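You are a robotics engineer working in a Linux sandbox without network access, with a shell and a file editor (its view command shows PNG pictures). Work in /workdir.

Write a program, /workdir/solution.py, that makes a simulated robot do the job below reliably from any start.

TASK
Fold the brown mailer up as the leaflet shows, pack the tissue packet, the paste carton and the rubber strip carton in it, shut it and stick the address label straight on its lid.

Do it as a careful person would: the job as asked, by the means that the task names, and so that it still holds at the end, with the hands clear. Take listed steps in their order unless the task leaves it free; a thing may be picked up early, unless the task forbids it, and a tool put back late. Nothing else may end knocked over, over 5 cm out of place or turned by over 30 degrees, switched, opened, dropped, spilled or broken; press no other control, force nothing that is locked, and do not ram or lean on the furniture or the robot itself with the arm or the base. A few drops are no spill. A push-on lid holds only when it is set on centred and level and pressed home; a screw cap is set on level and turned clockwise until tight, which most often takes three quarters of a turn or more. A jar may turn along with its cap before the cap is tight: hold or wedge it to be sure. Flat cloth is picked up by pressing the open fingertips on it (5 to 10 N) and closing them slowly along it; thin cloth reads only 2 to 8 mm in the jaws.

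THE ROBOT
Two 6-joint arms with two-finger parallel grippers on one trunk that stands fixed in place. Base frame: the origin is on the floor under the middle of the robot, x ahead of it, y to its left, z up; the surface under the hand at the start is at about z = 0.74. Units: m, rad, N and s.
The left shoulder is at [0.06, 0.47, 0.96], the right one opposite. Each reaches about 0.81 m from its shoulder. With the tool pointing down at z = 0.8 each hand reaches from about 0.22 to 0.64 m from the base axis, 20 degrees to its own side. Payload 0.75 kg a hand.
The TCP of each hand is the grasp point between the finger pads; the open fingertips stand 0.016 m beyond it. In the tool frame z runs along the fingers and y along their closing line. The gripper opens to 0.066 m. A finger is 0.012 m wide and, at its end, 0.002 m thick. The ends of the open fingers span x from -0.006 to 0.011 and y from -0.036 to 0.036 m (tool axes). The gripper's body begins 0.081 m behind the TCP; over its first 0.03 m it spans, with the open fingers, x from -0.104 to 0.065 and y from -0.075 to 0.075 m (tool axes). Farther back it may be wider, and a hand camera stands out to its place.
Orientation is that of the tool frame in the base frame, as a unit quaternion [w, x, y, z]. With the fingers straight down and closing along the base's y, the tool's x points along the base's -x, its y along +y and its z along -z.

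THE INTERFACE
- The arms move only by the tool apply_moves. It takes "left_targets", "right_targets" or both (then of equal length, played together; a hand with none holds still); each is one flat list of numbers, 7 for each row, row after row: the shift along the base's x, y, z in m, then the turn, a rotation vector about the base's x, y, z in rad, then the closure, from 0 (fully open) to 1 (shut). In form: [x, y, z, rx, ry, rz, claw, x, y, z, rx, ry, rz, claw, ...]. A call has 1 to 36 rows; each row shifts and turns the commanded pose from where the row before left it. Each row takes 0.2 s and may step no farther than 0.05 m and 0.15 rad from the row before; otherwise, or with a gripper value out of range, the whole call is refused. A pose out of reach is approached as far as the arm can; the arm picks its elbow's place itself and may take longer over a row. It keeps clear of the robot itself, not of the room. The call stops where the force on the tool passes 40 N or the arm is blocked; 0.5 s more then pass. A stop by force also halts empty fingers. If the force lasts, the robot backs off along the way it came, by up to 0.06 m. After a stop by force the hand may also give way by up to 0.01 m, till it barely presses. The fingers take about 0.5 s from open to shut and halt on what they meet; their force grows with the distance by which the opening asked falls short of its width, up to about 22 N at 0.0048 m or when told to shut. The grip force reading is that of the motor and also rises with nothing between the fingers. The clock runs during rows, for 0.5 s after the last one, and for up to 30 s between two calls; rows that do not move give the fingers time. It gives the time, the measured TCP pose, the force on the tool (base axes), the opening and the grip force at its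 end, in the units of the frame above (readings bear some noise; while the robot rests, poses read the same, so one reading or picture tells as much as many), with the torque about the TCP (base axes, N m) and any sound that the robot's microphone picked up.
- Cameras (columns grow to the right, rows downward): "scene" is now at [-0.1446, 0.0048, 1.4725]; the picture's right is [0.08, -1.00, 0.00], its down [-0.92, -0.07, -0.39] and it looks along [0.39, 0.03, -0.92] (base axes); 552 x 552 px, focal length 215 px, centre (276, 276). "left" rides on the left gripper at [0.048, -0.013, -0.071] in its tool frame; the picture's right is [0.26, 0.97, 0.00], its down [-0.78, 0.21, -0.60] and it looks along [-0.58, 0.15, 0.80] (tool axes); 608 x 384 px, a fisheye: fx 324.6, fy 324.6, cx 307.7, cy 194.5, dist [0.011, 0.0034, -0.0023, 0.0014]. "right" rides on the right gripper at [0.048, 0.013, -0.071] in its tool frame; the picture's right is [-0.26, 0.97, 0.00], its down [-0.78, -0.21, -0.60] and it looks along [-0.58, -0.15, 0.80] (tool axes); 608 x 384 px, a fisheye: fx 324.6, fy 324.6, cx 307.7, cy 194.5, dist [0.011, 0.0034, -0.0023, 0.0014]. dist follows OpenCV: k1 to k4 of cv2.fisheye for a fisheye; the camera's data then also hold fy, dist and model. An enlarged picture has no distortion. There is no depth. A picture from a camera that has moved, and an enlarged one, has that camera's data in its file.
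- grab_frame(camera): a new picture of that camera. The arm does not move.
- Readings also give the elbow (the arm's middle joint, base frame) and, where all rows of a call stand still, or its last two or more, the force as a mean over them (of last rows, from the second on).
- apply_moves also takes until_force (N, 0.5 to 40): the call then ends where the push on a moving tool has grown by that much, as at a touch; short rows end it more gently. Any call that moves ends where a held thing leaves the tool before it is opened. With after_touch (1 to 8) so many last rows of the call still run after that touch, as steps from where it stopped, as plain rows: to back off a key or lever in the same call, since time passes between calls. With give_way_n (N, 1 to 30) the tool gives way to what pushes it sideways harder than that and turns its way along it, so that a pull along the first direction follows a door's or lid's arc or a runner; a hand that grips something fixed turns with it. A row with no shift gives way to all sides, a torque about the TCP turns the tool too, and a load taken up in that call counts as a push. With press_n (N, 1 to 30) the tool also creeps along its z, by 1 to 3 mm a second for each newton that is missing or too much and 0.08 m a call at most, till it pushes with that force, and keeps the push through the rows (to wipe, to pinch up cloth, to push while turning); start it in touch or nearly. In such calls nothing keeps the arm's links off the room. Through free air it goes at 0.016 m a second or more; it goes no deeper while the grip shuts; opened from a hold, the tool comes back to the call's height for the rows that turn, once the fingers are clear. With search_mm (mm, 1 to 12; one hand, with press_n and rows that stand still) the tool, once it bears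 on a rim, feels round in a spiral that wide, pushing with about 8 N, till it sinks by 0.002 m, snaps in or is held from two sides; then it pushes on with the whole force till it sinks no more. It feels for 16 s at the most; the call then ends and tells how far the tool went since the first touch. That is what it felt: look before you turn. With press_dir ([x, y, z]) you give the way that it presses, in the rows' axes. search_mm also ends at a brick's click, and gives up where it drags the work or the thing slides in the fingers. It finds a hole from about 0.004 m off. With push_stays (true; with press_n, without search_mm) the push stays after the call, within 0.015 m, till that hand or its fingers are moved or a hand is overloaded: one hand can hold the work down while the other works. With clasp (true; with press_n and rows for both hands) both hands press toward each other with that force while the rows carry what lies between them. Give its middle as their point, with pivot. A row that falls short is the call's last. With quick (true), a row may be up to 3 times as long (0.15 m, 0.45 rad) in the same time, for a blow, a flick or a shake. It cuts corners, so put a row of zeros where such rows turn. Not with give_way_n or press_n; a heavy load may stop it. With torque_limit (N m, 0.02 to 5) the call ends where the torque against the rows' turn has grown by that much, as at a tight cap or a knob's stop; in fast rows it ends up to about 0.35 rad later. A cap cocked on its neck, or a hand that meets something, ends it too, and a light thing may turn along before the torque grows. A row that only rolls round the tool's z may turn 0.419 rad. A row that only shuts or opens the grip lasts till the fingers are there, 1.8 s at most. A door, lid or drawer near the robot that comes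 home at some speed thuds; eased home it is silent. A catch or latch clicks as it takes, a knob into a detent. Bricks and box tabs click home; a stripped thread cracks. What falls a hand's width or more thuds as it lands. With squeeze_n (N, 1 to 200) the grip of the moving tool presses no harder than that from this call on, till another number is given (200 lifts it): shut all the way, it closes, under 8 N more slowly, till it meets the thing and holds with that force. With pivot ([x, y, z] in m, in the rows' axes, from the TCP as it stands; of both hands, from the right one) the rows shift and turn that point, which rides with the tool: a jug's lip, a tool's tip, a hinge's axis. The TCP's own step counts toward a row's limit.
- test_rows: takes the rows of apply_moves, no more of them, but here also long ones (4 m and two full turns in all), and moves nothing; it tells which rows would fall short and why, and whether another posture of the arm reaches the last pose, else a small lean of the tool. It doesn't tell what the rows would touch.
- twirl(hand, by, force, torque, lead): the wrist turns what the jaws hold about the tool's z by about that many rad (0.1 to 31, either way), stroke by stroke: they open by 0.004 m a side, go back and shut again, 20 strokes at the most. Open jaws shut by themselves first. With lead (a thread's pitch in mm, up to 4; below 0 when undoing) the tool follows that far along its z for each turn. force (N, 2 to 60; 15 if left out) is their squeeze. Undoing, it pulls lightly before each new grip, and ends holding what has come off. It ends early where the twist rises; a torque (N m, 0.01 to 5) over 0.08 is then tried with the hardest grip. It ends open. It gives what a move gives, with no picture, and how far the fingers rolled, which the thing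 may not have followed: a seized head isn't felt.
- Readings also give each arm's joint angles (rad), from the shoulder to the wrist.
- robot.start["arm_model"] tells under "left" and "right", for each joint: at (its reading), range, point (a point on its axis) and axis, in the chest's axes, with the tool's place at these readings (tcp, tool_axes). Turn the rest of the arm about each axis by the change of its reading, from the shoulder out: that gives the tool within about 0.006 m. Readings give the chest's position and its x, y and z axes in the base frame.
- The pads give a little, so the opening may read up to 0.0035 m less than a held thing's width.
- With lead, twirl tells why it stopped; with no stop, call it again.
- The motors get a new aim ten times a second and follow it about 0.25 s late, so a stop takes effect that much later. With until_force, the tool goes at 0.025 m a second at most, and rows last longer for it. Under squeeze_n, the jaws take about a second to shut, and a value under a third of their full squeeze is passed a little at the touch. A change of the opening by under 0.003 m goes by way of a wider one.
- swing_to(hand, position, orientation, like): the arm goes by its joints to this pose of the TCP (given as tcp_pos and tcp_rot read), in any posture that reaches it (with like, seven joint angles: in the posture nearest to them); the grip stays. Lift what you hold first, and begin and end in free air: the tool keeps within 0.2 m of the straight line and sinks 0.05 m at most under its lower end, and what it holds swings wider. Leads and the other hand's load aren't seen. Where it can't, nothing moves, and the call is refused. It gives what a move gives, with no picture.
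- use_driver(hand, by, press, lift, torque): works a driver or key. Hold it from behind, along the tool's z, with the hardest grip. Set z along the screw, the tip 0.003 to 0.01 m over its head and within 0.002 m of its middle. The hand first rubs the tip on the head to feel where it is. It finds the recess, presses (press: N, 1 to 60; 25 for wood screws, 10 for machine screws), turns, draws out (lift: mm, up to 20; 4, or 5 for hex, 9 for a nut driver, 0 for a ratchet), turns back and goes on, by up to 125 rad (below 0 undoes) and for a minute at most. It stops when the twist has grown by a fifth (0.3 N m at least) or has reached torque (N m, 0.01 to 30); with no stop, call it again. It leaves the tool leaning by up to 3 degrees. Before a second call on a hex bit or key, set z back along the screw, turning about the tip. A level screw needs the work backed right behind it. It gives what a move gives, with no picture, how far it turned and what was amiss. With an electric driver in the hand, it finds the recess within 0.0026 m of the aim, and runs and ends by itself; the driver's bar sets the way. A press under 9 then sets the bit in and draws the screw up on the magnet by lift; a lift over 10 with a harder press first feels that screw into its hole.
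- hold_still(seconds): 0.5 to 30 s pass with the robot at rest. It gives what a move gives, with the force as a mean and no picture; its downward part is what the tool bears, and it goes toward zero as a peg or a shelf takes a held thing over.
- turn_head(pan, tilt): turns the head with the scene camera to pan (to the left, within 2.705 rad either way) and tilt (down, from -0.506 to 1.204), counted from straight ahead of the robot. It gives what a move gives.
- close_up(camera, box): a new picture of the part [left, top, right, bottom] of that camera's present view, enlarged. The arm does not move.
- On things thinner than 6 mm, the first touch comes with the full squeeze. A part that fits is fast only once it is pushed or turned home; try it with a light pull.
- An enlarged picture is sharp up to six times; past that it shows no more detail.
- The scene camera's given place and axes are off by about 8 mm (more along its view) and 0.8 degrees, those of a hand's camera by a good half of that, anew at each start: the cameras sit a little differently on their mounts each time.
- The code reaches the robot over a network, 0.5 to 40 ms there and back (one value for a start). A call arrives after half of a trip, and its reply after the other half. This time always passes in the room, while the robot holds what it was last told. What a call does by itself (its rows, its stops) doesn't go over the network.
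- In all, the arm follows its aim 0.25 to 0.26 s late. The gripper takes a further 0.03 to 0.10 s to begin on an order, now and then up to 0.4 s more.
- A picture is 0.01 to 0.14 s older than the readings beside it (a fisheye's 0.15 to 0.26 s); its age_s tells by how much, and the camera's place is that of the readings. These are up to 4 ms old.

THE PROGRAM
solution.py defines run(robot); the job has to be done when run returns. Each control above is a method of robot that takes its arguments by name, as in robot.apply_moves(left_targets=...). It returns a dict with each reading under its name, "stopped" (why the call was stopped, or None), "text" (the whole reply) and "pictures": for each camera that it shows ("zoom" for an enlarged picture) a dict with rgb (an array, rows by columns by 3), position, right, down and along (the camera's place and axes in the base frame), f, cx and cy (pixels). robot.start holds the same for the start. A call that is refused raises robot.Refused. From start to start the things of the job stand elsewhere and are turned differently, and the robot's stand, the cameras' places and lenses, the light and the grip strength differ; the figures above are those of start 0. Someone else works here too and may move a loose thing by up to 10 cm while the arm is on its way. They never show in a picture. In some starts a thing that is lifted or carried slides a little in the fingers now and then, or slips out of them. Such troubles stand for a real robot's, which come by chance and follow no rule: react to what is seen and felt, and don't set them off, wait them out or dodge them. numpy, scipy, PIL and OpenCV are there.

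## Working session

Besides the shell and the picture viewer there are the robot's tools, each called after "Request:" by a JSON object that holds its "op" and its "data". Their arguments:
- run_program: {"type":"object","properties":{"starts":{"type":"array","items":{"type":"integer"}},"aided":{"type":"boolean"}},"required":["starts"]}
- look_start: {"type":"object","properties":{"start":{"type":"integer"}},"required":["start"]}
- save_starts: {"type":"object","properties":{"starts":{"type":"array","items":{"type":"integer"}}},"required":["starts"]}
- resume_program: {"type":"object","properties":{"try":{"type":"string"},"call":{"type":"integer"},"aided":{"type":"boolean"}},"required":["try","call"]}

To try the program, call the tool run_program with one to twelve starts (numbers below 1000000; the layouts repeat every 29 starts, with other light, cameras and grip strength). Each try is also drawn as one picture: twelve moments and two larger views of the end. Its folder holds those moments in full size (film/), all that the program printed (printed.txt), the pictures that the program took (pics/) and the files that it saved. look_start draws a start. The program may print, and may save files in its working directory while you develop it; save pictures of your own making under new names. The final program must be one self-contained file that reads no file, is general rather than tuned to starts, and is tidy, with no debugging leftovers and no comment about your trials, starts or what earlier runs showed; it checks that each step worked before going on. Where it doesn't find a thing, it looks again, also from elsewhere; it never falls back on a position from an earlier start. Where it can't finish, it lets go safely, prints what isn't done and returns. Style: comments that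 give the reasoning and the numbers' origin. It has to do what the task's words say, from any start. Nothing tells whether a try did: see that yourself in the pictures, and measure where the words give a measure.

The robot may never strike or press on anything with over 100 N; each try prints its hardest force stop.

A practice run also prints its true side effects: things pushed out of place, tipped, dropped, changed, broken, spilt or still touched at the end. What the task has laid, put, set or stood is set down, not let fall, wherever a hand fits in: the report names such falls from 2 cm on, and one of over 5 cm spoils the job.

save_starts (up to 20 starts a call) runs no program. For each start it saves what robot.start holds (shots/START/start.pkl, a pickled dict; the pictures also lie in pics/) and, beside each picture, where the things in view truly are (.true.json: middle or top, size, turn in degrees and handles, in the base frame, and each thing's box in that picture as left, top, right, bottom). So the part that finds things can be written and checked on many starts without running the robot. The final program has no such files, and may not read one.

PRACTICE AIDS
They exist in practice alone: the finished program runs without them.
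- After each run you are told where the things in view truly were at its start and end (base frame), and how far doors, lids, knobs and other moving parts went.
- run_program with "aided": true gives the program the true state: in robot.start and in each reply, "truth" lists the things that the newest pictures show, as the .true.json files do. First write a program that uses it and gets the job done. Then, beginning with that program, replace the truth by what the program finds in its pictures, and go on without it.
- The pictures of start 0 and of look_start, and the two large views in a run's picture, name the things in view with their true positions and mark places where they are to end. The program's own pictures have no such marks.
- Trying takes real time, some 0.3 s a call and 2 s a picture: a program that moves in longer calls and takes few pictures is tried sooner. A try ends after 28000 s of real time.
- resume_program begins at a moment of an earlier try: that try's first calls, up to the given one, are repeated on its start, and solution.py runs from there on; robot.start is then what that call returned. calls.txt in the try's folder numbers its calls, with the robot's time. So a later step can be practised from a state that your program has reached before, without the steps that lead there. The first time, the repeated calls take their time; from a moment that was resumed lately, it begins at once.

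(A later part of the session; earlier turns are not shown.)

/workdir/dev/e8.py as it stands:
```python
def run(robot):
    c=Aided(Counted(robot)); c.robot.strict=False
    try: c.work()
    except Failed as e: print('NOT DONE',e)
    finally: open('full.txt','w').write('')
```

View /workdir/my/a.png

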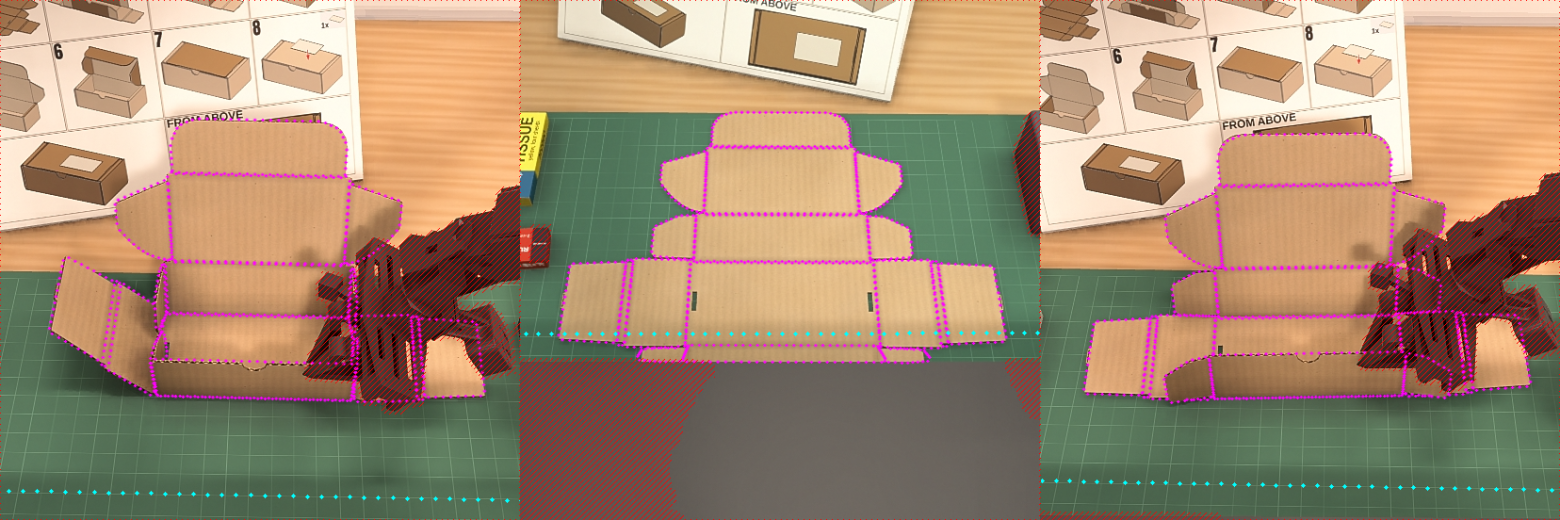

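```bash
cd /workdir && wc -l src/*.py dev/harness.py dev/e8.py dev/e1.py && cat src/a_motion.py
```

```text
   406 src/a_motion.py
   189 src/b_vision.py
    60 src/c_mailer.py
   132 src/c_shapes.py
    59 src/c_view_mailer.py
   151 src/d_space.py
   157 src/e_calib.py
    95 src/e_watch.py
   192 src/f_fold.py
   172 src/g_sides.py
    95 src/h_pack.py
   114 src/i_lid.py
    69 src/j_label.py
    65 src/k_job.py
   224 dev/harness.py
     5 dev/e8.py
    46 dev/e1.py
  2231 total
import re
from contextlib import suppress

import numpy as np
import cv2
from scipy.ndimage import map_coordinates
from scipy.spatial.transform import Rotation
from scipy.stats import theilslopes

MM = 1e-3
rad = np.radians
EX, EY, EZ = np.eye(3)


class Failed(Exception):
    """A step that could not be done; the text says which."""


class Blocked(Failed):
    """A hand met something; the step may be tried again after a new look."""


def Rx(a):
    c, s = np.cos(a), np.sin(a)
    return np.array([[1, 0, 0], [0, c, -s], [0, s, c]])


def Ry(a):
    c, s = np.cos(a), np.sin(a)
    return np.array([[c, 0, s], [0, 1, 0], [-s, 0, c]])


def Rz(a):
    c, s = np.cos(a), np.sin(a)
    return np.array([[c, -s, 0], [s, c, 0], [0, 0, 1]])


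def rotvec(R):
    return Rotation.from_matrix(R).as_rotvec()


def turn(v):
    return cv2.Rodrigues(np.asarray(v, float))[0]


def unit(v):
    v = np.asarray(v, float)
    return v / np.linalg.norm(v)


def wrap(a):
    return (a + np.pi) % (2 * np.pi) - np.pi


def aim(z, y):
    """Tool axes with the fingers along z, closing along y as nearly as can be."""
    z = unit(z)
    y = unit(np.asarray(y, float) - z * np.dot(y, z))
    return np.column_stack([np.cross(y, z), y, z])


def point(z, top):
    """Tool axes with the fingers along z and the bulky camera bracket (-x) toward `top`."""
    return aim(z, np.cross(top, z))


# ---------------------------------------------------------------- the arms

DOWN = np.diag([-1.0, 1.0, -1.0])
# Link lengths, from robot.start["arm_model"].
UPPER, UPPER_LEAN, FORE, HAND = np.hypot(0.06, 0.3), np.arctan2(0.06, 0.3), 0.2997, 0.1997
WRIST_TO_TOOL = np.array([[0, 0, 1.0], [0, 1, 0], [-1, 0, 0]])
JOINT_LOW = np.array([-3.0, -1.75, 0.30, -2.9, -1.76, -2.9])
JOINT_HIGH = np.array([3.0, 1.16, 3.0, 2.9, 2.12, 2.9])
OPENING = 0.066
# Middle of the shut fingers' end, in tool axes. All hand paths are paths of this point.
TIP = np.array([3.5, 0, 16]) * MM
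# From slow sweeps: how far each joint's aim leads it per N m of torque read, the middle of the
# torque readings between which it sticks, and the lead that its friction takes (rad). At the
# shoulder that is 20 mm of dead way in height each time it reverses.
GIVE = np.array([7.5, 8.0, 3.9, 20, 12, 20]) * 1e-3
MID_TORQUE = np.array([0, 0.75, 0.15, 0, 0, 0])
WIND_UP = np.array([3.0, 20, 6.5, 2, 4.2, 1.5]) * 1e-3
ROW_TIME = 0.2
# Corners of the gripper's rail, camera bracket and wrist (tool axes). By test_rows they must stay
# ahead of x = 0.177 wherever they are lower than the top of the robot's own platform.
BULK = np.array([[x, y * s, z] for s in (1, -1) for x, y, z in (
    (-20, 75, -74), (17, 75, -74), (-20, 75, -97), (17, 75, -97), (-36, 60, -96), (29, 60, -96), (-105, 21, -96),
    (-115, 21, -118), (-73, 21, -137), (-22, 33, -135), (22, 33, -135), (-22, 33, -180), (22, 33, -180))]) * MM
PLATFORM_X, PLATFORM_Z = 0.177, 0.9


def leaning(side, out, toward=0, roll=0):
    """Tool axes with the hand leaning `out` to that side and `toward` the robot, rolled first (degrees)."""
    return Rx(rad(-out * side)) @ Ry(rad(-toward)) @ Rz(rad(roll * side)) @ DOWN


def side_on(side, ahead, pitch):
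    """Tool axes from that side, bracket up: pointing inward, `ahead` of that and `pitch` down (degrees)."""
    a, p = rad(ahead), rad(pitch)
    return point([np.cos(p) * np.sin(a), -side * np.cos(p) * np.cos(a), -np.sin(p)], EZ)


def corner_drop(axes):
    """How far (mm) the lowest corner of a 10 by 2 mm fingertip lies under its middle."""
    return abs(axes[2, 0]) * 5 + abs(axes[2, 1]) * 2


def finger(axes, gap, toward):
    """From the point between the fingertips to the inner edge of the one that lies more `toward`."""
    return axes[:, 1] * gap / 2 * np.sign(axes[:, 1] @ toward)


def closure(gap):
    return float(np.clip(1 - gap / OPENING, 0, 1))


def shoulder(side):
    return np.array([0.06, 0.47 * side, 0.96])


def forward(side, q):
    """TCP, tool axes, and the axis and a point of each joint."""
    S = shoulder(side)
    R1 = Rz(q[0])
    E = S + R1 @ Ry(q[1]) @ [0.06, 0, 0.3]
    R3 = R1 @ Ry(q[1] + q[2] - np.pi / 2)
    W = E + R3[:, 0] * FORE
    R4 = R3 @ Rx(q[3])
    R5 = R4 @ Ry(q[4])
    R6 = R5 @ Rx(q[5])
    axes = np.array([EZ, R1[:, 1], R1[:, 1], R3[:, 0], R4[:, 1], R5[:, 0]])
    return W + R6[:, 0] * HAND, R6 @ WRIST_TO_TOOL, axes, np.array([S, S, E, W, W, W])


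def inverse(side, tcp, R, near=None):
    """Joint angles for a TCP pose, on the wrist's branch nearest to `near`; None out of reach."""
    w = tcp - R[:, 2] * HAND - shoulder(side)
    d = np.linalg.norm(w)
    if not 0.05 < d < UPPER + FORE:
        return None
    q1 = np.arctan2(w[1], w[0])
    q2 = (np.arctan2(np.hypot(w[0], w[1]), w[2]) - UPPER_LEAN
          - np.arccos((UPPER**2 + d * d - FORE**2) / (2 * UPPER * d)))
    q3 = np.pi + UPPER_LEAN - np.arccos((UPPER**2 + FORE**2 - d * d) / (2 * UPPER * FORE))
    M = (Rz(q1) @ Ry(q2 + q3 - np.pi / 2)).T @ R @ WRIST_TO_TOOL.T
    q4, q5, q6 = np.arctan2(M[1, 0], -M[2, 0]), np.arccos(np.clip(M[0, 0], -1, 1)), np.arctan2(M[0, 1], M[0, 2])
    q = np.array([q1, q2, q3, q4, q5, q6])
    if near is None:
        return q
    flipped = np.array([q1, q2, q3, q4 + np.pi, -q5, q6 + np.pi])
    return min((near + wrap(q - near), near + wrap(flipped - near)), key=lambda v: abs(v - near).sum())


def sag(side, q):
    """Lead that the arm's own weight takes at each joint (masses and rates fitted to readings)."""
    _, R, axes, at = forward(side, q)
    masses = ((0.8, 0.3 * at[1] + 0.7 * at[2], 2), (0.73, 0.45 * at[2] + 0.55 * at[3], 4),
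              (0.75, at[3] + R @ [-0.019, 0, 0.095], 6))
    load = sum(m * 9.81 * np.cross(axes, p - at)[:, 2] * (np.arange(6) < n) for m, p, n in masses)
    return load * np.array([0, 3.6, 2.5, 10, 5, 0]) * 1e-3


def nominal_mount(side):
    """The hand camera's given place and axes in the tool frame."""
    axes = [[0.2562 * side, 0.9666, 0], [-0.776, 0.2054 * side, -0.5964], [-0.5765, 0.1531 * side, 0.8027]]
    return np.array([48.2, -12.75 * side, -71.4]) * MM, Rotation.from_matrix(np.array(axes).T).as_matrix()


class Arm:
    """One arm: its readings, their calibration, and the pose it was last sent to."""

    def __init__(self, name, reply):
        self.name, self.side = name, 1 if name == "left" else -1
        self.offset = np.zeros(6)      # true joint angles less the read ones
        self.sense = np.zeros(6)       # way each joint last turned, -1 to 1
        # The camera's true place and axes in the tool frame, and how many points of the fingers' outlines bear that out.
        self.mount, self.mount_fit = nominal_mount(self.side), 0
        self.read(reply)
        self.gap = min(self.width, OPENING)
        # Per joint: a constant part of its aim's lead and its wind-up, learnt from each free move.
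        self.lead = np.column_stack([np.zeros(6), WIND_UP])
        self.doubt = np.array([np.diag([0.003, 0.2 * w]) ** 2 for w in WIND_UP])
        self.learnt_at = self.q.copy()
        self.find_aim()
        self.let_be()

    def read(self, reply):
        get = lambda key: np.array(reply[f"{self.name}_{key}"], float)
        q = get("joint angles")[[0, 1, 3, 4, 5, 6]] * ([-1, 1, 1, -1, 1, -1] if self.side > 0 else 1)
        # The TCP is read finer than the joints, so it refines the three large joints.
        tcp, _, axes, points = forward(self.side, q)
        q[:3] += np.linalg.lstsq(np.cross(axes[:3], tcp - points[:3]).T, get("tcp_pos") - tcp, rcond=0.1)[0]
        self.q, self.width = q, float(get("width"))
        force = get("mean force" if f"{self.name}_mean force" in reply else "wrist_force")
        # The force reading stands for the large joints' torques, the moment for the wrist's.
        self.torque = np.r_[np.cross(axes[:3], points[3] - points[:3]) @ force, axes[3:] @ get("moment")]
        self.force = force

    def pose(self):
        """Where the fingertip truly is, and the tool's axes."""
        tcp, R = forward(self.side, self.q + self.offset)[:2]
        return tcp + R @ TIP, R

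    def let_be(self):
        """Take the present pose as the goal, which ends any push."""
        self.goal, self.goal_axes = self.pose()
        self.goal_q, self.loaded_q, self.push = self.q.copy(), self.q.copy(), np.zeros(3)

    def joints(self, tip, R, near=None):
        """Readings that put the fingertip at this pose; None if the arm can't take them."""
        q = inverse(self.side, tip - R @ TIP, R, None if near is None else near + self.offset)
        if q is None:
            return None
        q = q - self.offset
        return q if np.all(q > JOINT_LOW) and np.all(q < JOINT_HIGH) else None

    def ease(self, tip, R):
        """How well the arm takes this pose (rad to spare): under 0 it can't, from 0.35 on it works well.

        A straight wrist is to be shunned like a joint's limit: there the rolls swing wildly. So is
        a straight elbow, with which the joints' friction reads as a force large enough to stop the robot.
        """
        q = self.joints(tip, R)
        bulk = tip + (BULK - TIP) @ R.T
        room = np.maximum(bulk[:, 0] - PLATFORM_X, bulk[:, 2] - PLATFORM_Z).min()
        return -1 if q is None else min(q[4], q[2] - 0.3, (q - JOINT_LOW).min() + 0.25, (JOINT_HIGH - q).min() + 0.25, room * 60)

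    def choose(self, choices, poses):
        """The first of the choices whose poses(choice) the arm takes well, or else the best."""
        rated = [(min(0.35, *(self.ease(*pose) for pose in poses(choice))), -k) for k, choice in enumerate(choices)]
        return choices[-max(rated)[1]]

    def error(self):
        """From the fingertip to its goal; against a thing this is the push, about 1 N a mm."""
        return self.goal - self.pose()[0]

    def yields(self, q):
        """How far each joint gives way for each newton at the fingertip."""
        tcp, R, axes, points = forward(self.side, q)
        return GIVE[:, None] * np.cross(axes, tcp + R @ TIP - points)

    def felt(self):
        """The fingertip's push, from how far the joints trail their goals; good to about 2 N."""
        trust = np.array([1, 0.5, 1, 1, 1, 0.3])
        return np.linalg.lstsq(self.yields(self.q) * trust[:, None], (self.loaded_q - self.q) * trust, rcond=None)[0]

    def find_aim(self):
        """The pose that the motors aim at, from the torques: at the start, and after a stop."""
        self.aim = forward(self.side, self.q + sag(self.side, self.q) + self.lead[:, 0]
                           - (self.torque - MID_TORQUE) * GIVE)[:2]
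        self.doubt[:, 0, 0] += 0.002**2

    def learn(self):
        """Kalman step on the leads, from how far a free move ended off its goal."""
        travel = abs(self.q - self.learnt_at).sum()
        self.learnt_at = self.q.copy()
        for j in range(6):
            P = self.doubt[j] + np.diag([0.001 + 0.003 * min(travel, 1), 0.02 * WIND_UP[j]]) ** 2
            h = np.array([1, self.sense[j]])
            gain = P @ h / (h @ P @ h + 0.0007**2)
            self.lead[j] += gain * np.clip(self.goal_q[j] - self.q[j], -0.02, 0.02)
            self.lead[j, 1] = np.clip(self.lead[j, 1], 0.3 * WIND_UP[j], 2 * WIND_UP[j])
            self.doubt[j] = P - np.outer(gain, h @ P)

    def rows(self, path):
        """Rows for apply_moves that take the true fingertip along (tip, axes, gap, push) steps.

        Each joint is aimed past its goal by the lead that weight, friction and the push take.
        """
        tcp, R = self.aim
        rows = []
        for tip, axes, gap, push in path:
            q = self.joints(tip, axes, self.goal_q)
            if q is None:
                raise Failed(f"the {self.name} hand can't reach {np.round(tip, 3)}")
            loaded = q + self.yields(q) @ push
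            self.sense = np.clip(self.sense + (loaded - self.loaded_q) / 0.001, -1, 1)
            tcp2, R2 = forward(self.side, loaded + sag(self.side, q) + self.lead[:, 0] + self.sense * self.lead[:, 1])[:2]
            # A row's limits are 0.05 m and 0.15 rad; what is over goes into the next row.
            shift, spin = tcp2 - tcp, rotvec(R2 @ R.T)
            shift = np.round(shift * min(1, 0.049 / max(np.linalg.norm(shift), 1e-9)), 4)
            spin = np.round(spin * min(1, 0.148 / max(np.linalg.norm(spin), 1e-9)), 3)
            tcp, R = tcp + shift, turn(spin) @ R
            rows += [*shift, *spin, closure(gap)]
            self.goal, self.goal_axes, self.goal_q, self.gap = np.array(tip), axes, q, gap
            self.loaded_q, self.push = loaded, push
        self.aim = tcp, R
        return [float(v) for v in rows]


class Path(list):
    """Steps of one row each, built on from an arm's goal."""

    def __init__(self, arm):
        super().__init__()
        self.arm, self.end = arm, (arm.goal, arm.goal_axes, arm.gap, arm.push)

    def to(self, tip=None, axes=None, gap=None, push=None, speed=0.12, steps=None):
        p0, R0, g0, f0 = self.end
        f1 = f0 if push is None else np.zeros(3) + push
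        p1 = p0 if tip is None else np.asarray(tip, float)
        spin = np.zeros(3) if axes is None else rotvec(axes @ R0.T)
        g1 = g0 if gap is None else gap
        n = steps or int(max(1, np.ceil(np.linalg.norm(p1 - p0) / (speed * ROW_TIME)),
                             np.ceil(np.linalg.norm(spin) / min(0.11, speed)), np.ceil(abs(g1 - g0) / 0.02),
                             np.ceil(np.linalg.norm(f1 - f0) / 3)))
        for k in np.arange(1, n + 1) / n:
            self.append((p0 + (p1 - p0) * k, turn(spin * k) @ R0, g0 + (g1 - g0) * k, f0 + (f1 - f0) * k))
        self.end = self[-1]
        return self

    def by(self, shift, **how):
        return self.to(self.end[0] + shift, **how)

    def wait(self, steps):
        self.extend([self.end] * steps)
        return self


class Rig:
    """The robot's calls, with both arms kept up to date."""

    def __init__(self, robot):
        self.robot = robot
        self.left, self.right = Arm("left", robot.start), Arm("right", robot.start)
        self.arms = (self.left, self.right)
        self.stopped, self.clicks, self.carried = None, 0, None

    def take(self, reply):
        for arm in self.arms:
            arm.read(reply)
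        self.stopped, self.text = reply["stopped"], reply["text"]
        self.clicks += "click" in self.text

    def play(self, *paths, free=False):
        """Run paths side by side; `free` if they end in free air."""
        n, done = max(len(p) for p in paths), 0
        while done < n:
            targets = {}
            for path in paths:
                # 33 rows and three still ones, which let the arm come to rest and give a mean force.
                rows = path.arm.rows(path.wait(n - len(path))[done:done + 33])
                targets[path.arm.name + "_targets"] = rows + [0, 0, 0, 0, 0, 0, rows[-1]] * 3
            self.take(self.robot.apply_moves(**targets))
            for arm in self.arms:
                if f"{arm.name} hand out of reach" in self.text:
                    arm.find_aim()
            why = self.stopped
            if not why:
                done += 33
                continue
            row = re.search(r"row (\d+)", why)
            done = min(done + min(int(row[1]) if row else 1, 33), n) - 1
            self.regain({path.arm: path[done][2] for path in paths})
            if "left the tool" not in why or self.carried:
                for arm in self.arms:
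                    arm.let_be()
                raise Blocked(why.split(" (the")[0].split(";")[0])
            # Card that slides through the jaws counts as a thing lost. Go on, and give the other hand its push back.
            paths += tuple(Path(arm) for arm in self.arms if all(arm is not path.arm for path in paths))
            done = min(done + 1, n - 1)
        for path in paths if free else ():
            if not path.arm.push.any():
                path.arm.learn()

    def regain(self, gaps):
        """A stop resets the aims of both arms; that shows in the torques once they have been given rows again."""
        for arm in self.arms:
            arm.gap = gaps.get(arm, arm.gap)
        self.take(self.robot.apply_moves(**{arm.name + "_targets": [0, 0, 0, 0, 0, 0, closure(arm.gap)] * 3 for arm in self.arms}))
        for arm in self.arms:
            arm.find_aim()
            arm.loaded_q = arm.q.copy()

    def settle(self, *arms, within=1.0 * MM):
        """In free air, take out what is left between the fingertips and their goals.

        False if a hand stays well off: then it has met something, and what it learnt is void.
        """
        learnt = [arm.lead.copy() for arm in arms]
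        for _ in range(3):
            off = [arm for arm in arms if np.linalg.norm(arm.error()) > within]
            if not off:
                break
            for arm in off:
                # A joint within an encoder's step (1.5 mrad) of its goal is left as it is.
                miss = arm.goal_q - arm.q
                arm.sense = np.where(abs(miss) > 0.0008, np.sign(miss), 0.7 * arm.sense)
            self.play(*[Path(arm).wait(1) for arm in off], free=True)
        if all(np.linalg.norm(arm.error()) < within + 4 * MM for arm in arms):
            return True
        for arm, lead in zip(arms, learnt):
            arm.lead = lead
        return False

    def go(self, *paths, **how):
        """Run paths that end in free air, and settle there."""
        self.play(*paths, free=True)
        if not self.settle(*[p.arm for p in paths], **how):
            raise Blocked("a hand met something on its way")

    def picture(self, camera, box=None):
        if box is None:
            return View(self.robot.grab_frame(camera=camera)["pictures"][camera])
        return View(self.robot.close_up(camera=camera, box=[int(v) for v in box])["pictures"]["zoom"])
```

```bash
cd /workdir && cat src/f_fold.py
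```

```text
# ---------------------------------------------------------------- folding

WORK_X = 0.39  # nearer than this, the robot's own platform leaves no room for the hands before the mailer
HOLD = 11      # N on the card; with the joints' friction, 18 N would read as 40 N and stop the robot


class Folder(Watcher):

    def hold(self, arm, *choices, gap=0):
        """Press the fingertips on the card, at the first (x, y, axes) that suits the arm."""
        B = self.box
        x, y, axes = self.pick(arm, choices, lambda c: [(B(c[0], c[1], 5), B.axes @ c[2])])
        axes, low = B.axes @ axes, CARD + corner_drop(axes)
        self.go(self.travel(arm, B(x, y, low + 10) - axes[:, 2] * 0.035, axes, gap).to(B(x, y, low + 5)))
        self.play(Path(arm).to(B(x, y, low - 0.5), speed=0.02).to(push=-EZ * HOLD))

    def let_go(self, arm, back=0.04):
        self.play(Path(arm).to(push=0).by(-arm.goal_axes[:, 2] * back, speed=0.06), free=True)

    def catch_edge(self, arm, edge, out, axes, gap, force):
        """Set one fingertip on the mat beyond a flat panel's edge and press its pad against that edge.

        It must meet the edge while it still bears on the mat, or it rides over the thin card.
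        """
        B = self.box
        inward, outer = -B.axes @ out, finger(axes, gap, B.axes @ out)
        start = B(edge + out * 6 + EZ * corner_drop(axes)) - outer
        self.go(self.travel(arm, start + EZ * 0.03, axes, gap).to(start + EZ * 0.006))
        self.play(Path(arm).to(start - EZ * MM, speed=0.015).to(push=-EZ * 3))
        start[2] = arm.pose()[0][2]
        self.play(Path(arm).to(start + inward * 0.008, push=inward * 3 - EZ * 3.5, speed=0.012))
        for _ in range(4):
            was = (arm.pose()[0] - start) @ inward
            self.play(Path(arm).to(start + inward * was, push=inward * force - EZ * 3.5, steps=3))
            if (arm.pose()[0] - start) @ inward < was + 0.7 * MM:
                break
        return arm.pose()[0] + outer, outer

    def crease_flat_panel(self, arm, panel, edge, out, axes, top, follow, force=5.5, gap=0.034):
        """Bend a flat panel up by its edge to `top` degrees, so that a finger fits under it afterward.

        Only friction (0.65) lifts the edge, and only while the pad is within 30 degrees of square
        to it, so the hand turns by `follow` of the panel's angle. False if the edge slipped off.
        """
        B, edge, out = self.box, np.r_[edge, 0], unit([*out, 0])
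        met, outer = self.catch_edge(arm, edge, out, B.axes @ axes, gap, force)
        self.play(Path(arm).to(met - outer, push=B.axes @ out * -force - EZ * 0.5, steps=4))
        given, held = 0, True
        for angles in np.array_split(np.linspace(0, top, int(top / 2.5) + 1), [1, 4, 8, 13]):
            path = Path(arm)
            for angle in angles:
                R, t = folded(panel, {panel: angle})
                spin, inward = B.axes @ turn(rotvec(R) * follow) @ B.axes.T, -B.axes @ R @ out
                path.to(met + B.axes @ (R @ edge + t - edge) * MM - spin @ outer + inward * given, spin @ B.axes @ axes,
                        push=B.axes @ R @ EZ * min(angle / 15, 1) * force * 0.3 + inward * force, steps=1)
            self.play(path)
            # What the card and the arms give is taken up, to keep the push; a jump means a slip.
            gave = -arm.error() @ inward
            given += gave
            held = gave < force * 0.6 * MM
            if not held:
                break
        self.angles[panel] = max(0, angle - 20)
        self.play(Path(arm).wait(8 * held).by(-inward * 0.012, push=0, speed=0.04))
        return held

    def wedge_under(self, arm, start, end, axes, gap, force=2):
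        """Slide the lower fingertip along the mat, under a raised flap and on under the panel that bears it."""
        B, axes = self.box, self.box.axes @ axes
        lower, way = finger(axes, gap, -EZ), unit(B(*end, 0) - B(*start, 0))
        self.go(self.travel(arm, B(*start, 35) - lower - way * 0.01, axes, gap).to(B(*start, 7) - lower))
        self.play(Path(arm).to(B(*start, 0) - lower, speed=0.015).to(push=-EZ * 3))
        z = B.local(arm.pose()[0] + lower)[2]
        self.play(Path(arm).to(B(*end, z) - lower, push=way * force * 2 - EZ * 2, speed=0.02))

    def roles(self):
        """Side, working hand and holding hand: the arm nearer to the mailer does the folding."""
        return (1, self.left, self.right) if self.blank.origin[1] > 0.01 else (-1, self.right, self.left)

    def sweep(self, arm, pose, start, end, step=2.5, loaded=True):
        """Move along pose(angle), which gives tip, axes, gap and push."""
        path = Path(arm)
        for angle in np.linspace(start, end, int(abs(end - start) / step) + 2):
            tip, axes, gap, push = pose(angle)
            path.to(tip, axes, gap, push * loaded, steps=1)
        self.play(path)

    def dwell(self, seconds):
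        """A crease goes on setting for some seconds."""
        self.take(self.robot.hold_still(seconds=seconds))

    def crease_wing(self):
        s, hand, holder = self.roles()
        B = self.box
        self.hold(holder, *[(140, -s * y, side_on(-s, ahead, pitch)) for y, ahead, pitch in ((45, 58, 52), (55, 70, 60), (55, 20, 42))])
        out, toward = hand.choose([(10, 30), (12, 36), (10, 20), (15, 40)],
                                  lambda c: [(B(158, 106 * s, z), leaning(s, c[0] - turned, c[1])) for z, turned in ((4, 0), (25, 20))])
        self.crease_flat_panel(hand, hand.name + " wing", (158, 130.7 * s), (0, s), leaning(s, out, toward), 36, 0.55)
        self.let_go(holder, 0.02)

    def hold_floor(self):
        s, _, holder = self.roles()
        self.hold(holder, *[(x, -s * y, side_on(-s, ahead, pitch)) for pitch in (38, 46) for x, y, ahead in ((-10, 58, 0), (18, 68, -2))])

    def raise_back(self):
        """Get a finger under the lid by way of its wing, and turn lid and back wall over like a page."""
        s, hand, holder = self.roles()
        self.hold_floor()
        slant = lambda ahead, out, roll: Rz(rad(ahead * s)) @ leaning(s, out) @ Rz(rad(180 + max(roll, 14) * s))
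        ahead = hand.choose([0, 8, 16], lambda a: [(self.box(150, y * s, 20), slant(a, 47, 0)) for y in (48, 120)])

        def fork(angle, gap=0.06, y=68):
            # The hand rolls with the lid, which keeps the lower finger's pad flat on it.
            B, (R, t) = self.box, folded("back", {"back": angle})
            axes = B.axes @ slant(np.interp(angle, [40, 80], [ahead, 0]), np.interp(angle, [20, 80], [47, 68]), angle)
            x = np.interp(angle, [20, 80], [140, 170])
            return B(R @ [x, y * s, 0] + t) - finger(axes, gap, -R @ EZ), axes, gap, B.axes @ R @ EZ * min(2.5, angle / 8)

        def pinch(angle):
            # Past upright the hand also presses the crease on the mat, so that it needs no holding hand.
            B, (R, t) = self.box, folded("back", {"back": angle})
            axes = B.axes @ Ry(rad(90 - angle)) @ slant(0, 68, 90)
            return B(R @ [170, 68 * s, CARD / 2] + t), axes, 0, B.axes @ R @ [-np.interp(angle, [100, 135], [7, 3]), 0, 2]

        self.wedge_under(hand, (150, 137 * s), (140, 68 * s), slant(ahead, 47, 0), 0.06)
        self.sweep(hand, fork, 5, 86)
        if self.box.origin[0] < WORK_X - 0.008:
            self.dwell(3)
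            self.sweep(hand, fork, 86, 44, 6, loaded=False)
            self.angles["back"] = 44
            self.play(Path(hand).to(*fork(44, 0.003, 85)[:3], speed=0.06).to(gap=0).wait(2))
            self.let_go(holder)
            shift = EX * (WORK_X - self.box.origin[0])
            self.play(Path(hand).by(shift + EZ * 0.002, speed=0.05))
            self.box = Frame(*(self.box.origin + shift)[:2], self.box.yaw)
            self.play(Path(hand).to(*fork(42)[:3], speed=0.06))
            self.look(holder)
            self.hold_floor()
            self.sweep(hand, fork, 42, 86)
        self.play(Path(hand).to(*fork(86, 0.003), speed=0.06).to(*pinch(86)[:3]).wait(2).to(push=pinch(86)[3]))
        self.angles["back"] = 86
        self.let_go(holder, 0.03)
        self.park(holder)
        self.sweep(hand, pinch, 86, 146)
        self.dwell(10)
        self.sweep(hand, pinch, 146, 110, 4)
        self.sweep(hand, pinch, 110, 90, 4, loaded=False)
        self.angles["back"] = 90
        self.play(Path(hand).to(gap=0.05).wait(2).by([0, 0.055 * s, 0.06]), free=True)

    def under_front(self, angle, y, out):
        """The working hand's pose and push with one finger under the front wall, leaning `out` degrees aside."""
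        B, s, gap = self.box, self.roles()[0], np.interp(angle, [90, 140], [OPENING, 0.025])
        axes = B.axes @ Ry(rad(-np.interp(angle, [60, 146], [24, 33]))) @ leaning(s, out, 0, -90)
        R, t = folded("front", {"front": angle})
        # At first the pad bears the wall's edge 10 mm from its tip; later the tip bears on the wall.
        tip = B(R @ [-93.6, y * s, -2] + t) if angle > 60 else B(R @ [-104.6, y * s, 0] + t + [5, 0, -9])
        way = B.axes @ (R @ EZ + EX * np.interp(angle, [20, 70], [0.8, 0]))
        return tip - finger(axes, gap, -EX), axes, gap, way * np.clip((angle - self.angles["front"]) / 5, 0, 3.5 + angle / 100)

    def rock_back(self, arm):
        """Tip the mailer back with a finger on its lid: the crease gives 10 degrees, then the floor rises by as many."""
        B, s, back = self.box, arm.side, self.angles["back"]
        lid = lambda turned: B(on_panel("lid", {**self.angles, "back": back - turned}, [165, 60 * s, CARD + 3]))
        axes = arm.choose([B.axes @ side_on(s, a, p) for a, p in ((45, 35), (35, 35), (60, 45))], lambda R: [(lid(-12), R), (lid(20), R)])
        self.go(self.travel(arm, lid(-12), axes, 0), within=0.002)
        self.play(Path(arm).to(lid(5), speed=0.04).to(lid(20), speed=0.03))
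        self.angles["back"] = back - 10
        return Path(arm).to(lid(0), speed=0.03)

    def raise_front(self):
        """Rock the blank back, slip a fingertip under the front edge, and bend the wall well past upright."""
        B, (s, hand, holder) = self.box, self.roles()
        self.angles["front"] = 0
        # Near the holding hand the push turns the mailer least; the wall's middle has a thumb notch, 26 mm wide.
        y, out = self.pick(hand, [(y, out) for y in (-42, -26, 26) for out in (14, 3, 20, 26)], lambda c: [self.under_front(f, *c) for f in (0, 90, 151)])
        pose = lambda angle: self.under_front(angle, y, out)
        axes = pose(0)[1]
        outer, low = finger(axes, OPENING, -EX), corner_drop(axes)
        self.go(self.travel(hand, B(-110, y * s, low + 25) - outer, axes, OPENING).to(B(-110, y * s, low + 1.5) - outer))
        release = self.rock_back(holder)
        self.play(Path(hand).to(B(-95.5, y * s, low + 1.5) - outer, speed=0.03))
        self.play(release, free=True)
        self.hold(holder, *[(10, -s * 74, side_on(-s, -3, pitch)) for pitch in (35, 42)])
        self.sweep(hand, pose, 12, 151)
        self.dwell(10)
        self.sweep(hand, pose, 151, 80, 6, loaded=False)
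        self.angles["front"] = 90
        self.play(Path(hand).by(-axes[:, 2] * 0.04), free=True)
        self.let_go(holder)
```

```bash
cd /workdir && cat src/g_sides.py
```

```text
# ---------------------------------------------------------------- ears and side walls

PACK_PLACE = 0.37, 0.015  # midway between the shoulders, where both hands reach all of the mailer


class Builder(Folder):

    def arm_on(self, s):
        return self.left if s > 0 else self.right

    def fold_ear(self, s, wall, top=153):
        """Push an ear round its crease with the shut fingertips, low down, where the soft wall gives least."""
        B, hand, ear, k = self.box, self.arm_on(s), f"{self.arm_on(s).name} {wall} ear", 1 if wall == "back" else -1

        def pose(angle, first, last, roll):
            R, t = folded(ear, {wall: self.angles[wall], ear: angle})
            pitch = np.interp(angle, [60, 140], [first, last])
            axes = B.axes @ side_on(s, np.interp(angle, [90, 160], [0, min(0, 8 * k)]), pitch) @ Rz(rad(roll * s))
            behind = 2 + 3 * abs(np.sin(rad(angle)))
            return B(R @ [k * 69, 121 * s, -behind] + t), axes, 0, B.axes @ R @ EZ * np.clip((angle - rest) / 8, 0, 2)

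        rest = self.angles.get(ear, 0)
        how = self.pick(hand, [(first, last, roll) for roll in (0, -10, -20) for first in (42, 50) for last in (32, 27, 38)],
                        lambda c: [pose(angle, *c) for angle in (rest - 28, 60, 100, top)])
        push = lambda angle: pose(angle, *how)
        tip, axes = push(rest - 28)[:2]
        self.go(self.travel(hand, tip - axes[:, 2] * 0.035, axes, 0).wait(1).to(tip, speed=0.06), within=0.002)
        self.sweep(hand, push, rest - 28, top, 5)
        self.dwell(5)
        self.sweep(hand, push, top, 72, 10, loaded=False)
        self.angles[ear] = 86
        self.play(Path(hand).by(-axes[:, 2] * 0.015), free=True)

    def open_ears(self, s):
        return [wall for wall in ("front", "back") if self.angles.get(f"{self.arm_on(s).name} {wall} ear", 0) < 74]

    def fold_ears(self, s):
        """The holding hand first sets the mailer square, for folding the walls has turned it."""
        holder, square = self.arm_on(-s), Frame(WORK_X + 0.005, self.blank.origin[1])
        self.grip_front(holder)
        if abs(self.box.yaw) > 0.04 or np.linalg.norm(self.box.origin - square.origin) > 0.012:
            self.play(Path(holder).to(self.carry(holder, square, 0.012), speed=0.04).to(push=-EZ * 7))
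        for wall in self.open_ears(s):
            self.look(self.arm_on(s))
            self.fold_ear(s, wall)
        self.leave_front(holder)
        self.park(holder)

    def grip_front(self, arm, y=48):
        """Pinch the front wall from above, which stands it upright, and press its crease on the mat."""
        B, s = self.box, arm.side
        tip = B(-48, y * s, 44)
        axes = self.pick(arm, [B.axes @ leaning(s, out, 0, 90) for out in (34, 28, 40, 22)], lambda R: [(tip, R)])
        back = B.axes @ EX * MM * min(0, self.angles["front"] - 88) * 0.4
        self.go(self.travel(arm, tip + back - axes[:, 2] * 0.03, axes, 0.045).to(tip + back), within=0.002)
        self.play(Path(arm).to(gap=0.003, speed=0.06, steps=5).to(gap=0).wait(2).to(tip, push=-EZ * 7, steps=4))
        self.angles["front"] = 90
        # The wall is now where the fingers are.
        arm.goal = arm.pose()[0]
        self.box = Frame(*B(B.local(arm.goal)[0] + 47.5, 0, 0)[:2], B.yaw)

    def stand_back(self, arm):
        """Push the lid from behind: a back wall that leans out holds its ears too high for the side wall."""
        B, s, rest = self.box, arm.side, self.angles["back"]
        behind = lambda angle, up=0: B(on_panel("back", {"back": angle}, [232, 45 * s, -5]) + EZ * up)
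        axes = self.pick(arm, [B.axes @ leaning(s, out, toward) for toward in (0, 10, 20) for out in (25, 38, 15, 50)],
                         lambda R: [(behind(rest - 12, 40), R), (behind(104), R)])
        self.go(self.travel(arm, behind(rest - 12, 40), axes, 0).to(behind(rest - 12)), within=0.004)
        self.play(Path(arm).to(behind(88), speed=0.08).to(behind(104), speed=0.04).wait(10).to(behind(80), speed=0.08).by(EZ * 0.04))
        self.angles["back"] = 84

    def on_flap(self, s, turned):
        """Where a fingertip bears on the side flap when that has turned so far in all, and its push."""
        outer, top, inner = (f"{self.arm_on(s).name} {part}" for part in ("outer", "top", "inner"))
        # The creases give one after the other: the one with the longest lever first.
        first, second = min(turned, 90), np.interp(turned, [90, 105, 192], [0, 8, 90])
        R, t = folded(inner, {outer: first, top: second, inner: turned - first - second})
        return (R @ [np.interp(turned, [40, 200], [-24, 5]), np.interp(turned, [200, 238, 268], [194, 206, 202]) * s, 0] + t,
                R @ EZ * np.interp(turned, [90, 100, 225, 245], [1, 2.3, 2.3, 0]) + EZ * np.interp(turned, [240, 255], [0, 2]))

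    def carry(self, holder, to, height):
        """Lift the mailer by its front wall and take it over frame `to`; gives the hand's place for setting it down."""
        held, axes = to(self.box.local(holder.goal)), to.axes @ self.box.axes.T @ holder.goal_axes
        self.play(Path(holder).to(push=0).by(EZ * height, speed=0.05).to(held + EZ * height, axes, speed=0.05), free=True)
        self.settle(holder, within=0.002)
        self.box = to
        return held

    def carry_to_pack(self, holder):
        """Leaves the front wall leaning out as far as its ears allow, which gives the tuck 5 mm more room."""
        self.play(Path(holder).to(self.carry(holder, Frame(*PACK_PLACE), 0.012), speed=0.04).to(push=-EZ * 5)
                  .by(-EX * 0.004, axes=Ry(rad(-5)) @ holder.goal_axes, steps=4))

    def leave_front(self, holder):
        self.play(Path(holder).to(push=0).to(gap=0.03).wait(2).by(-holder.goal_axes[:, 2] * 0.035), free=True)

    def raise_side(self, s, holder, to):
        """The holder lifts the mailer, so that a finger gets under the side flap's end, and sets it down at `to`."""
        held, B, hand = self.carry(holder, to, 0.033), to, self.arm_on(s)

        def lift(turned):
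            axes = B.axes @ leaning(s, np.interp(turned, [15, 60], [20, 11]), np.interp(turned, [15, 90], [2, 15]))
            at, push = self.on_flap(s, turned)
            return B(at) - finger(axes, OPENING, EY * s), axes, OPENING, B.axes @ push

        beside = lambda turned, out, up: lift(turned)[0] + B.axes @ [0, out * s * MM, up * MM]
        self.go(self.travel(hand, beside(9, 31, 45), lift(9)[1], OPENING).to(beside(9, 30, 12), speed=0.06)
                .to(beside(9, 25, -2), speed=0.04), within=0.002)
        self.play(Path(hand).to(lift(9)[0], steps=8), Path(holder).wait(5).to(held, steps=6).to(push=-EZ * 7))
        self.sweep(hand, lift, 9, 96, 4)
        self.dwell(2)
        self.sweep(hand, lift, 96, 36, 8, loaded=False)
        self.play(Path(hand).to(beside(36, 14, 10)).to(beside(36, 14, 50)), free=True)
        self.angles[hand.name + " outer"] = 48

    def over_flap(self, s, turned):
        """The hand's pose with one finger turning the side flap, while the other backs the outer wall."""
        # The hand leans toward the robot as it sinks, which keeps its camera off the lid.
        B, out = self.box, np.interp(turned, [175, 240, 268], [21, 1, 9])
        axes = B.axes @ leaning(s, out, np.interp(turned, [170, 250], [12, 30]))
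        at, push = self.on_flap(s, turned)
        gap = max(0, np.interp(turned, [160, 180], [100, 95.5]) - at[1] * s) / np.cos(rad(out)) * MM * (turned > 100)
        return B(at) - finger(axes, gap, -EY * s), axes, gap, B.axes @ push

    def roll_side(self, s):
        """Roll the flap over the ears and pinch it home."""
        B, hand = self.box, self.arm_on(s)
        roll, start = lambda turned: self.over_flap(s, turned), self.angles[hand.name + " outer"] - 20
        tip, axes = roll(start)[:2]
        self.go(self.travel(hand, tip + B.axes @ [0, 0.022 * s, 0.04], axes, 0).by(B.axes @ [0, -0.012 * s, -0.035]).to(tip), within=0.003)
        self.sweep(hand, roll, start, 268, 4)
        self.seat_tab(s)

    def seat_tab(self, s):
        """The tab rides up on the floor. Tilting the shut jaws shears it down into its slot; a press from above sends it home."""
        B, hand = self.box, self.arm_on(s)
        self.clicks = 0
        self.play(Path(hand).to(gap=0).wait(3))
        for _ in range(4):
            # 9.6 mm is the finished wall's thickness; while it is thicker, the tab is stuck short of its slot.
            if hand.width < 0.0115:
                self.play(Path(hand).to(hand.pose()[0], push=-EZ * 10).to(axes=B.axes @ leaning(s, -5, 30), steps=6).wait(2))
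            if self.clicks:
                break
            self.play(Path(hand).to(hand.pose()[0], B.axes @ leaning(s, 0, 30), hand.width + 0.004, push=0, steps=3)
                      .to(B(5, 89.5 * s, 13), gap=hand.width).to(B(5, 89.5 * s, 17), B.axes @ leaning(s, 11, 30), 0, EZ * 2, steps=6).wait(2))
        self.angles.update({f"{hand.name} {part}": 90 for part in ("outer", "top", "inner")})
        self.play(Path(hand).to(push=0).to(B(5, 89.5 * s, 22), B.axes @ leaning(s, 0, 30), 0.03).wait(2).to(B(-12, 89.5 * s, 72)), free=True)
        self.go(Path(hand).to(B(0, 87 * s, 70), B.axes @ leaning(s, 8, 22), 0))
        self.play(Path(hand).to(B(0, 87 * s, 62), speed=0.02).to(push=-EZ * 12).wait(2))
        self.let_go(hand, 0.02)

    def fold_side(self, s):
        hand, holder = self.arm_on(s), self.arm_on(-s)
        self.grip_front(holder)
        # With the left flap out of the way, the mailer can be set farther from the feeder.
        y = self.box.origin[1] if s > 0 else max(self.blank.origin[1], PACK_PLACE[1])
        if self.angles.get(hand.name + " outer", 0) < 30:
            self.raise_side(s, holder, Frame(WORK_X + 0.005, y))
        self.look(hand)
        if self.angles[hand.name + " outer"] < 30:
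            raise Blocked("the flap didn't rise")
        if self.angles["back"] < 82:
            self.stand_back(hand)
        self.roll_side(s)
        self.park(hand)
        if s < 0:
            self.carry_to_pack(holder)
        self.leave_front(holder)
        self.park(holder)
```

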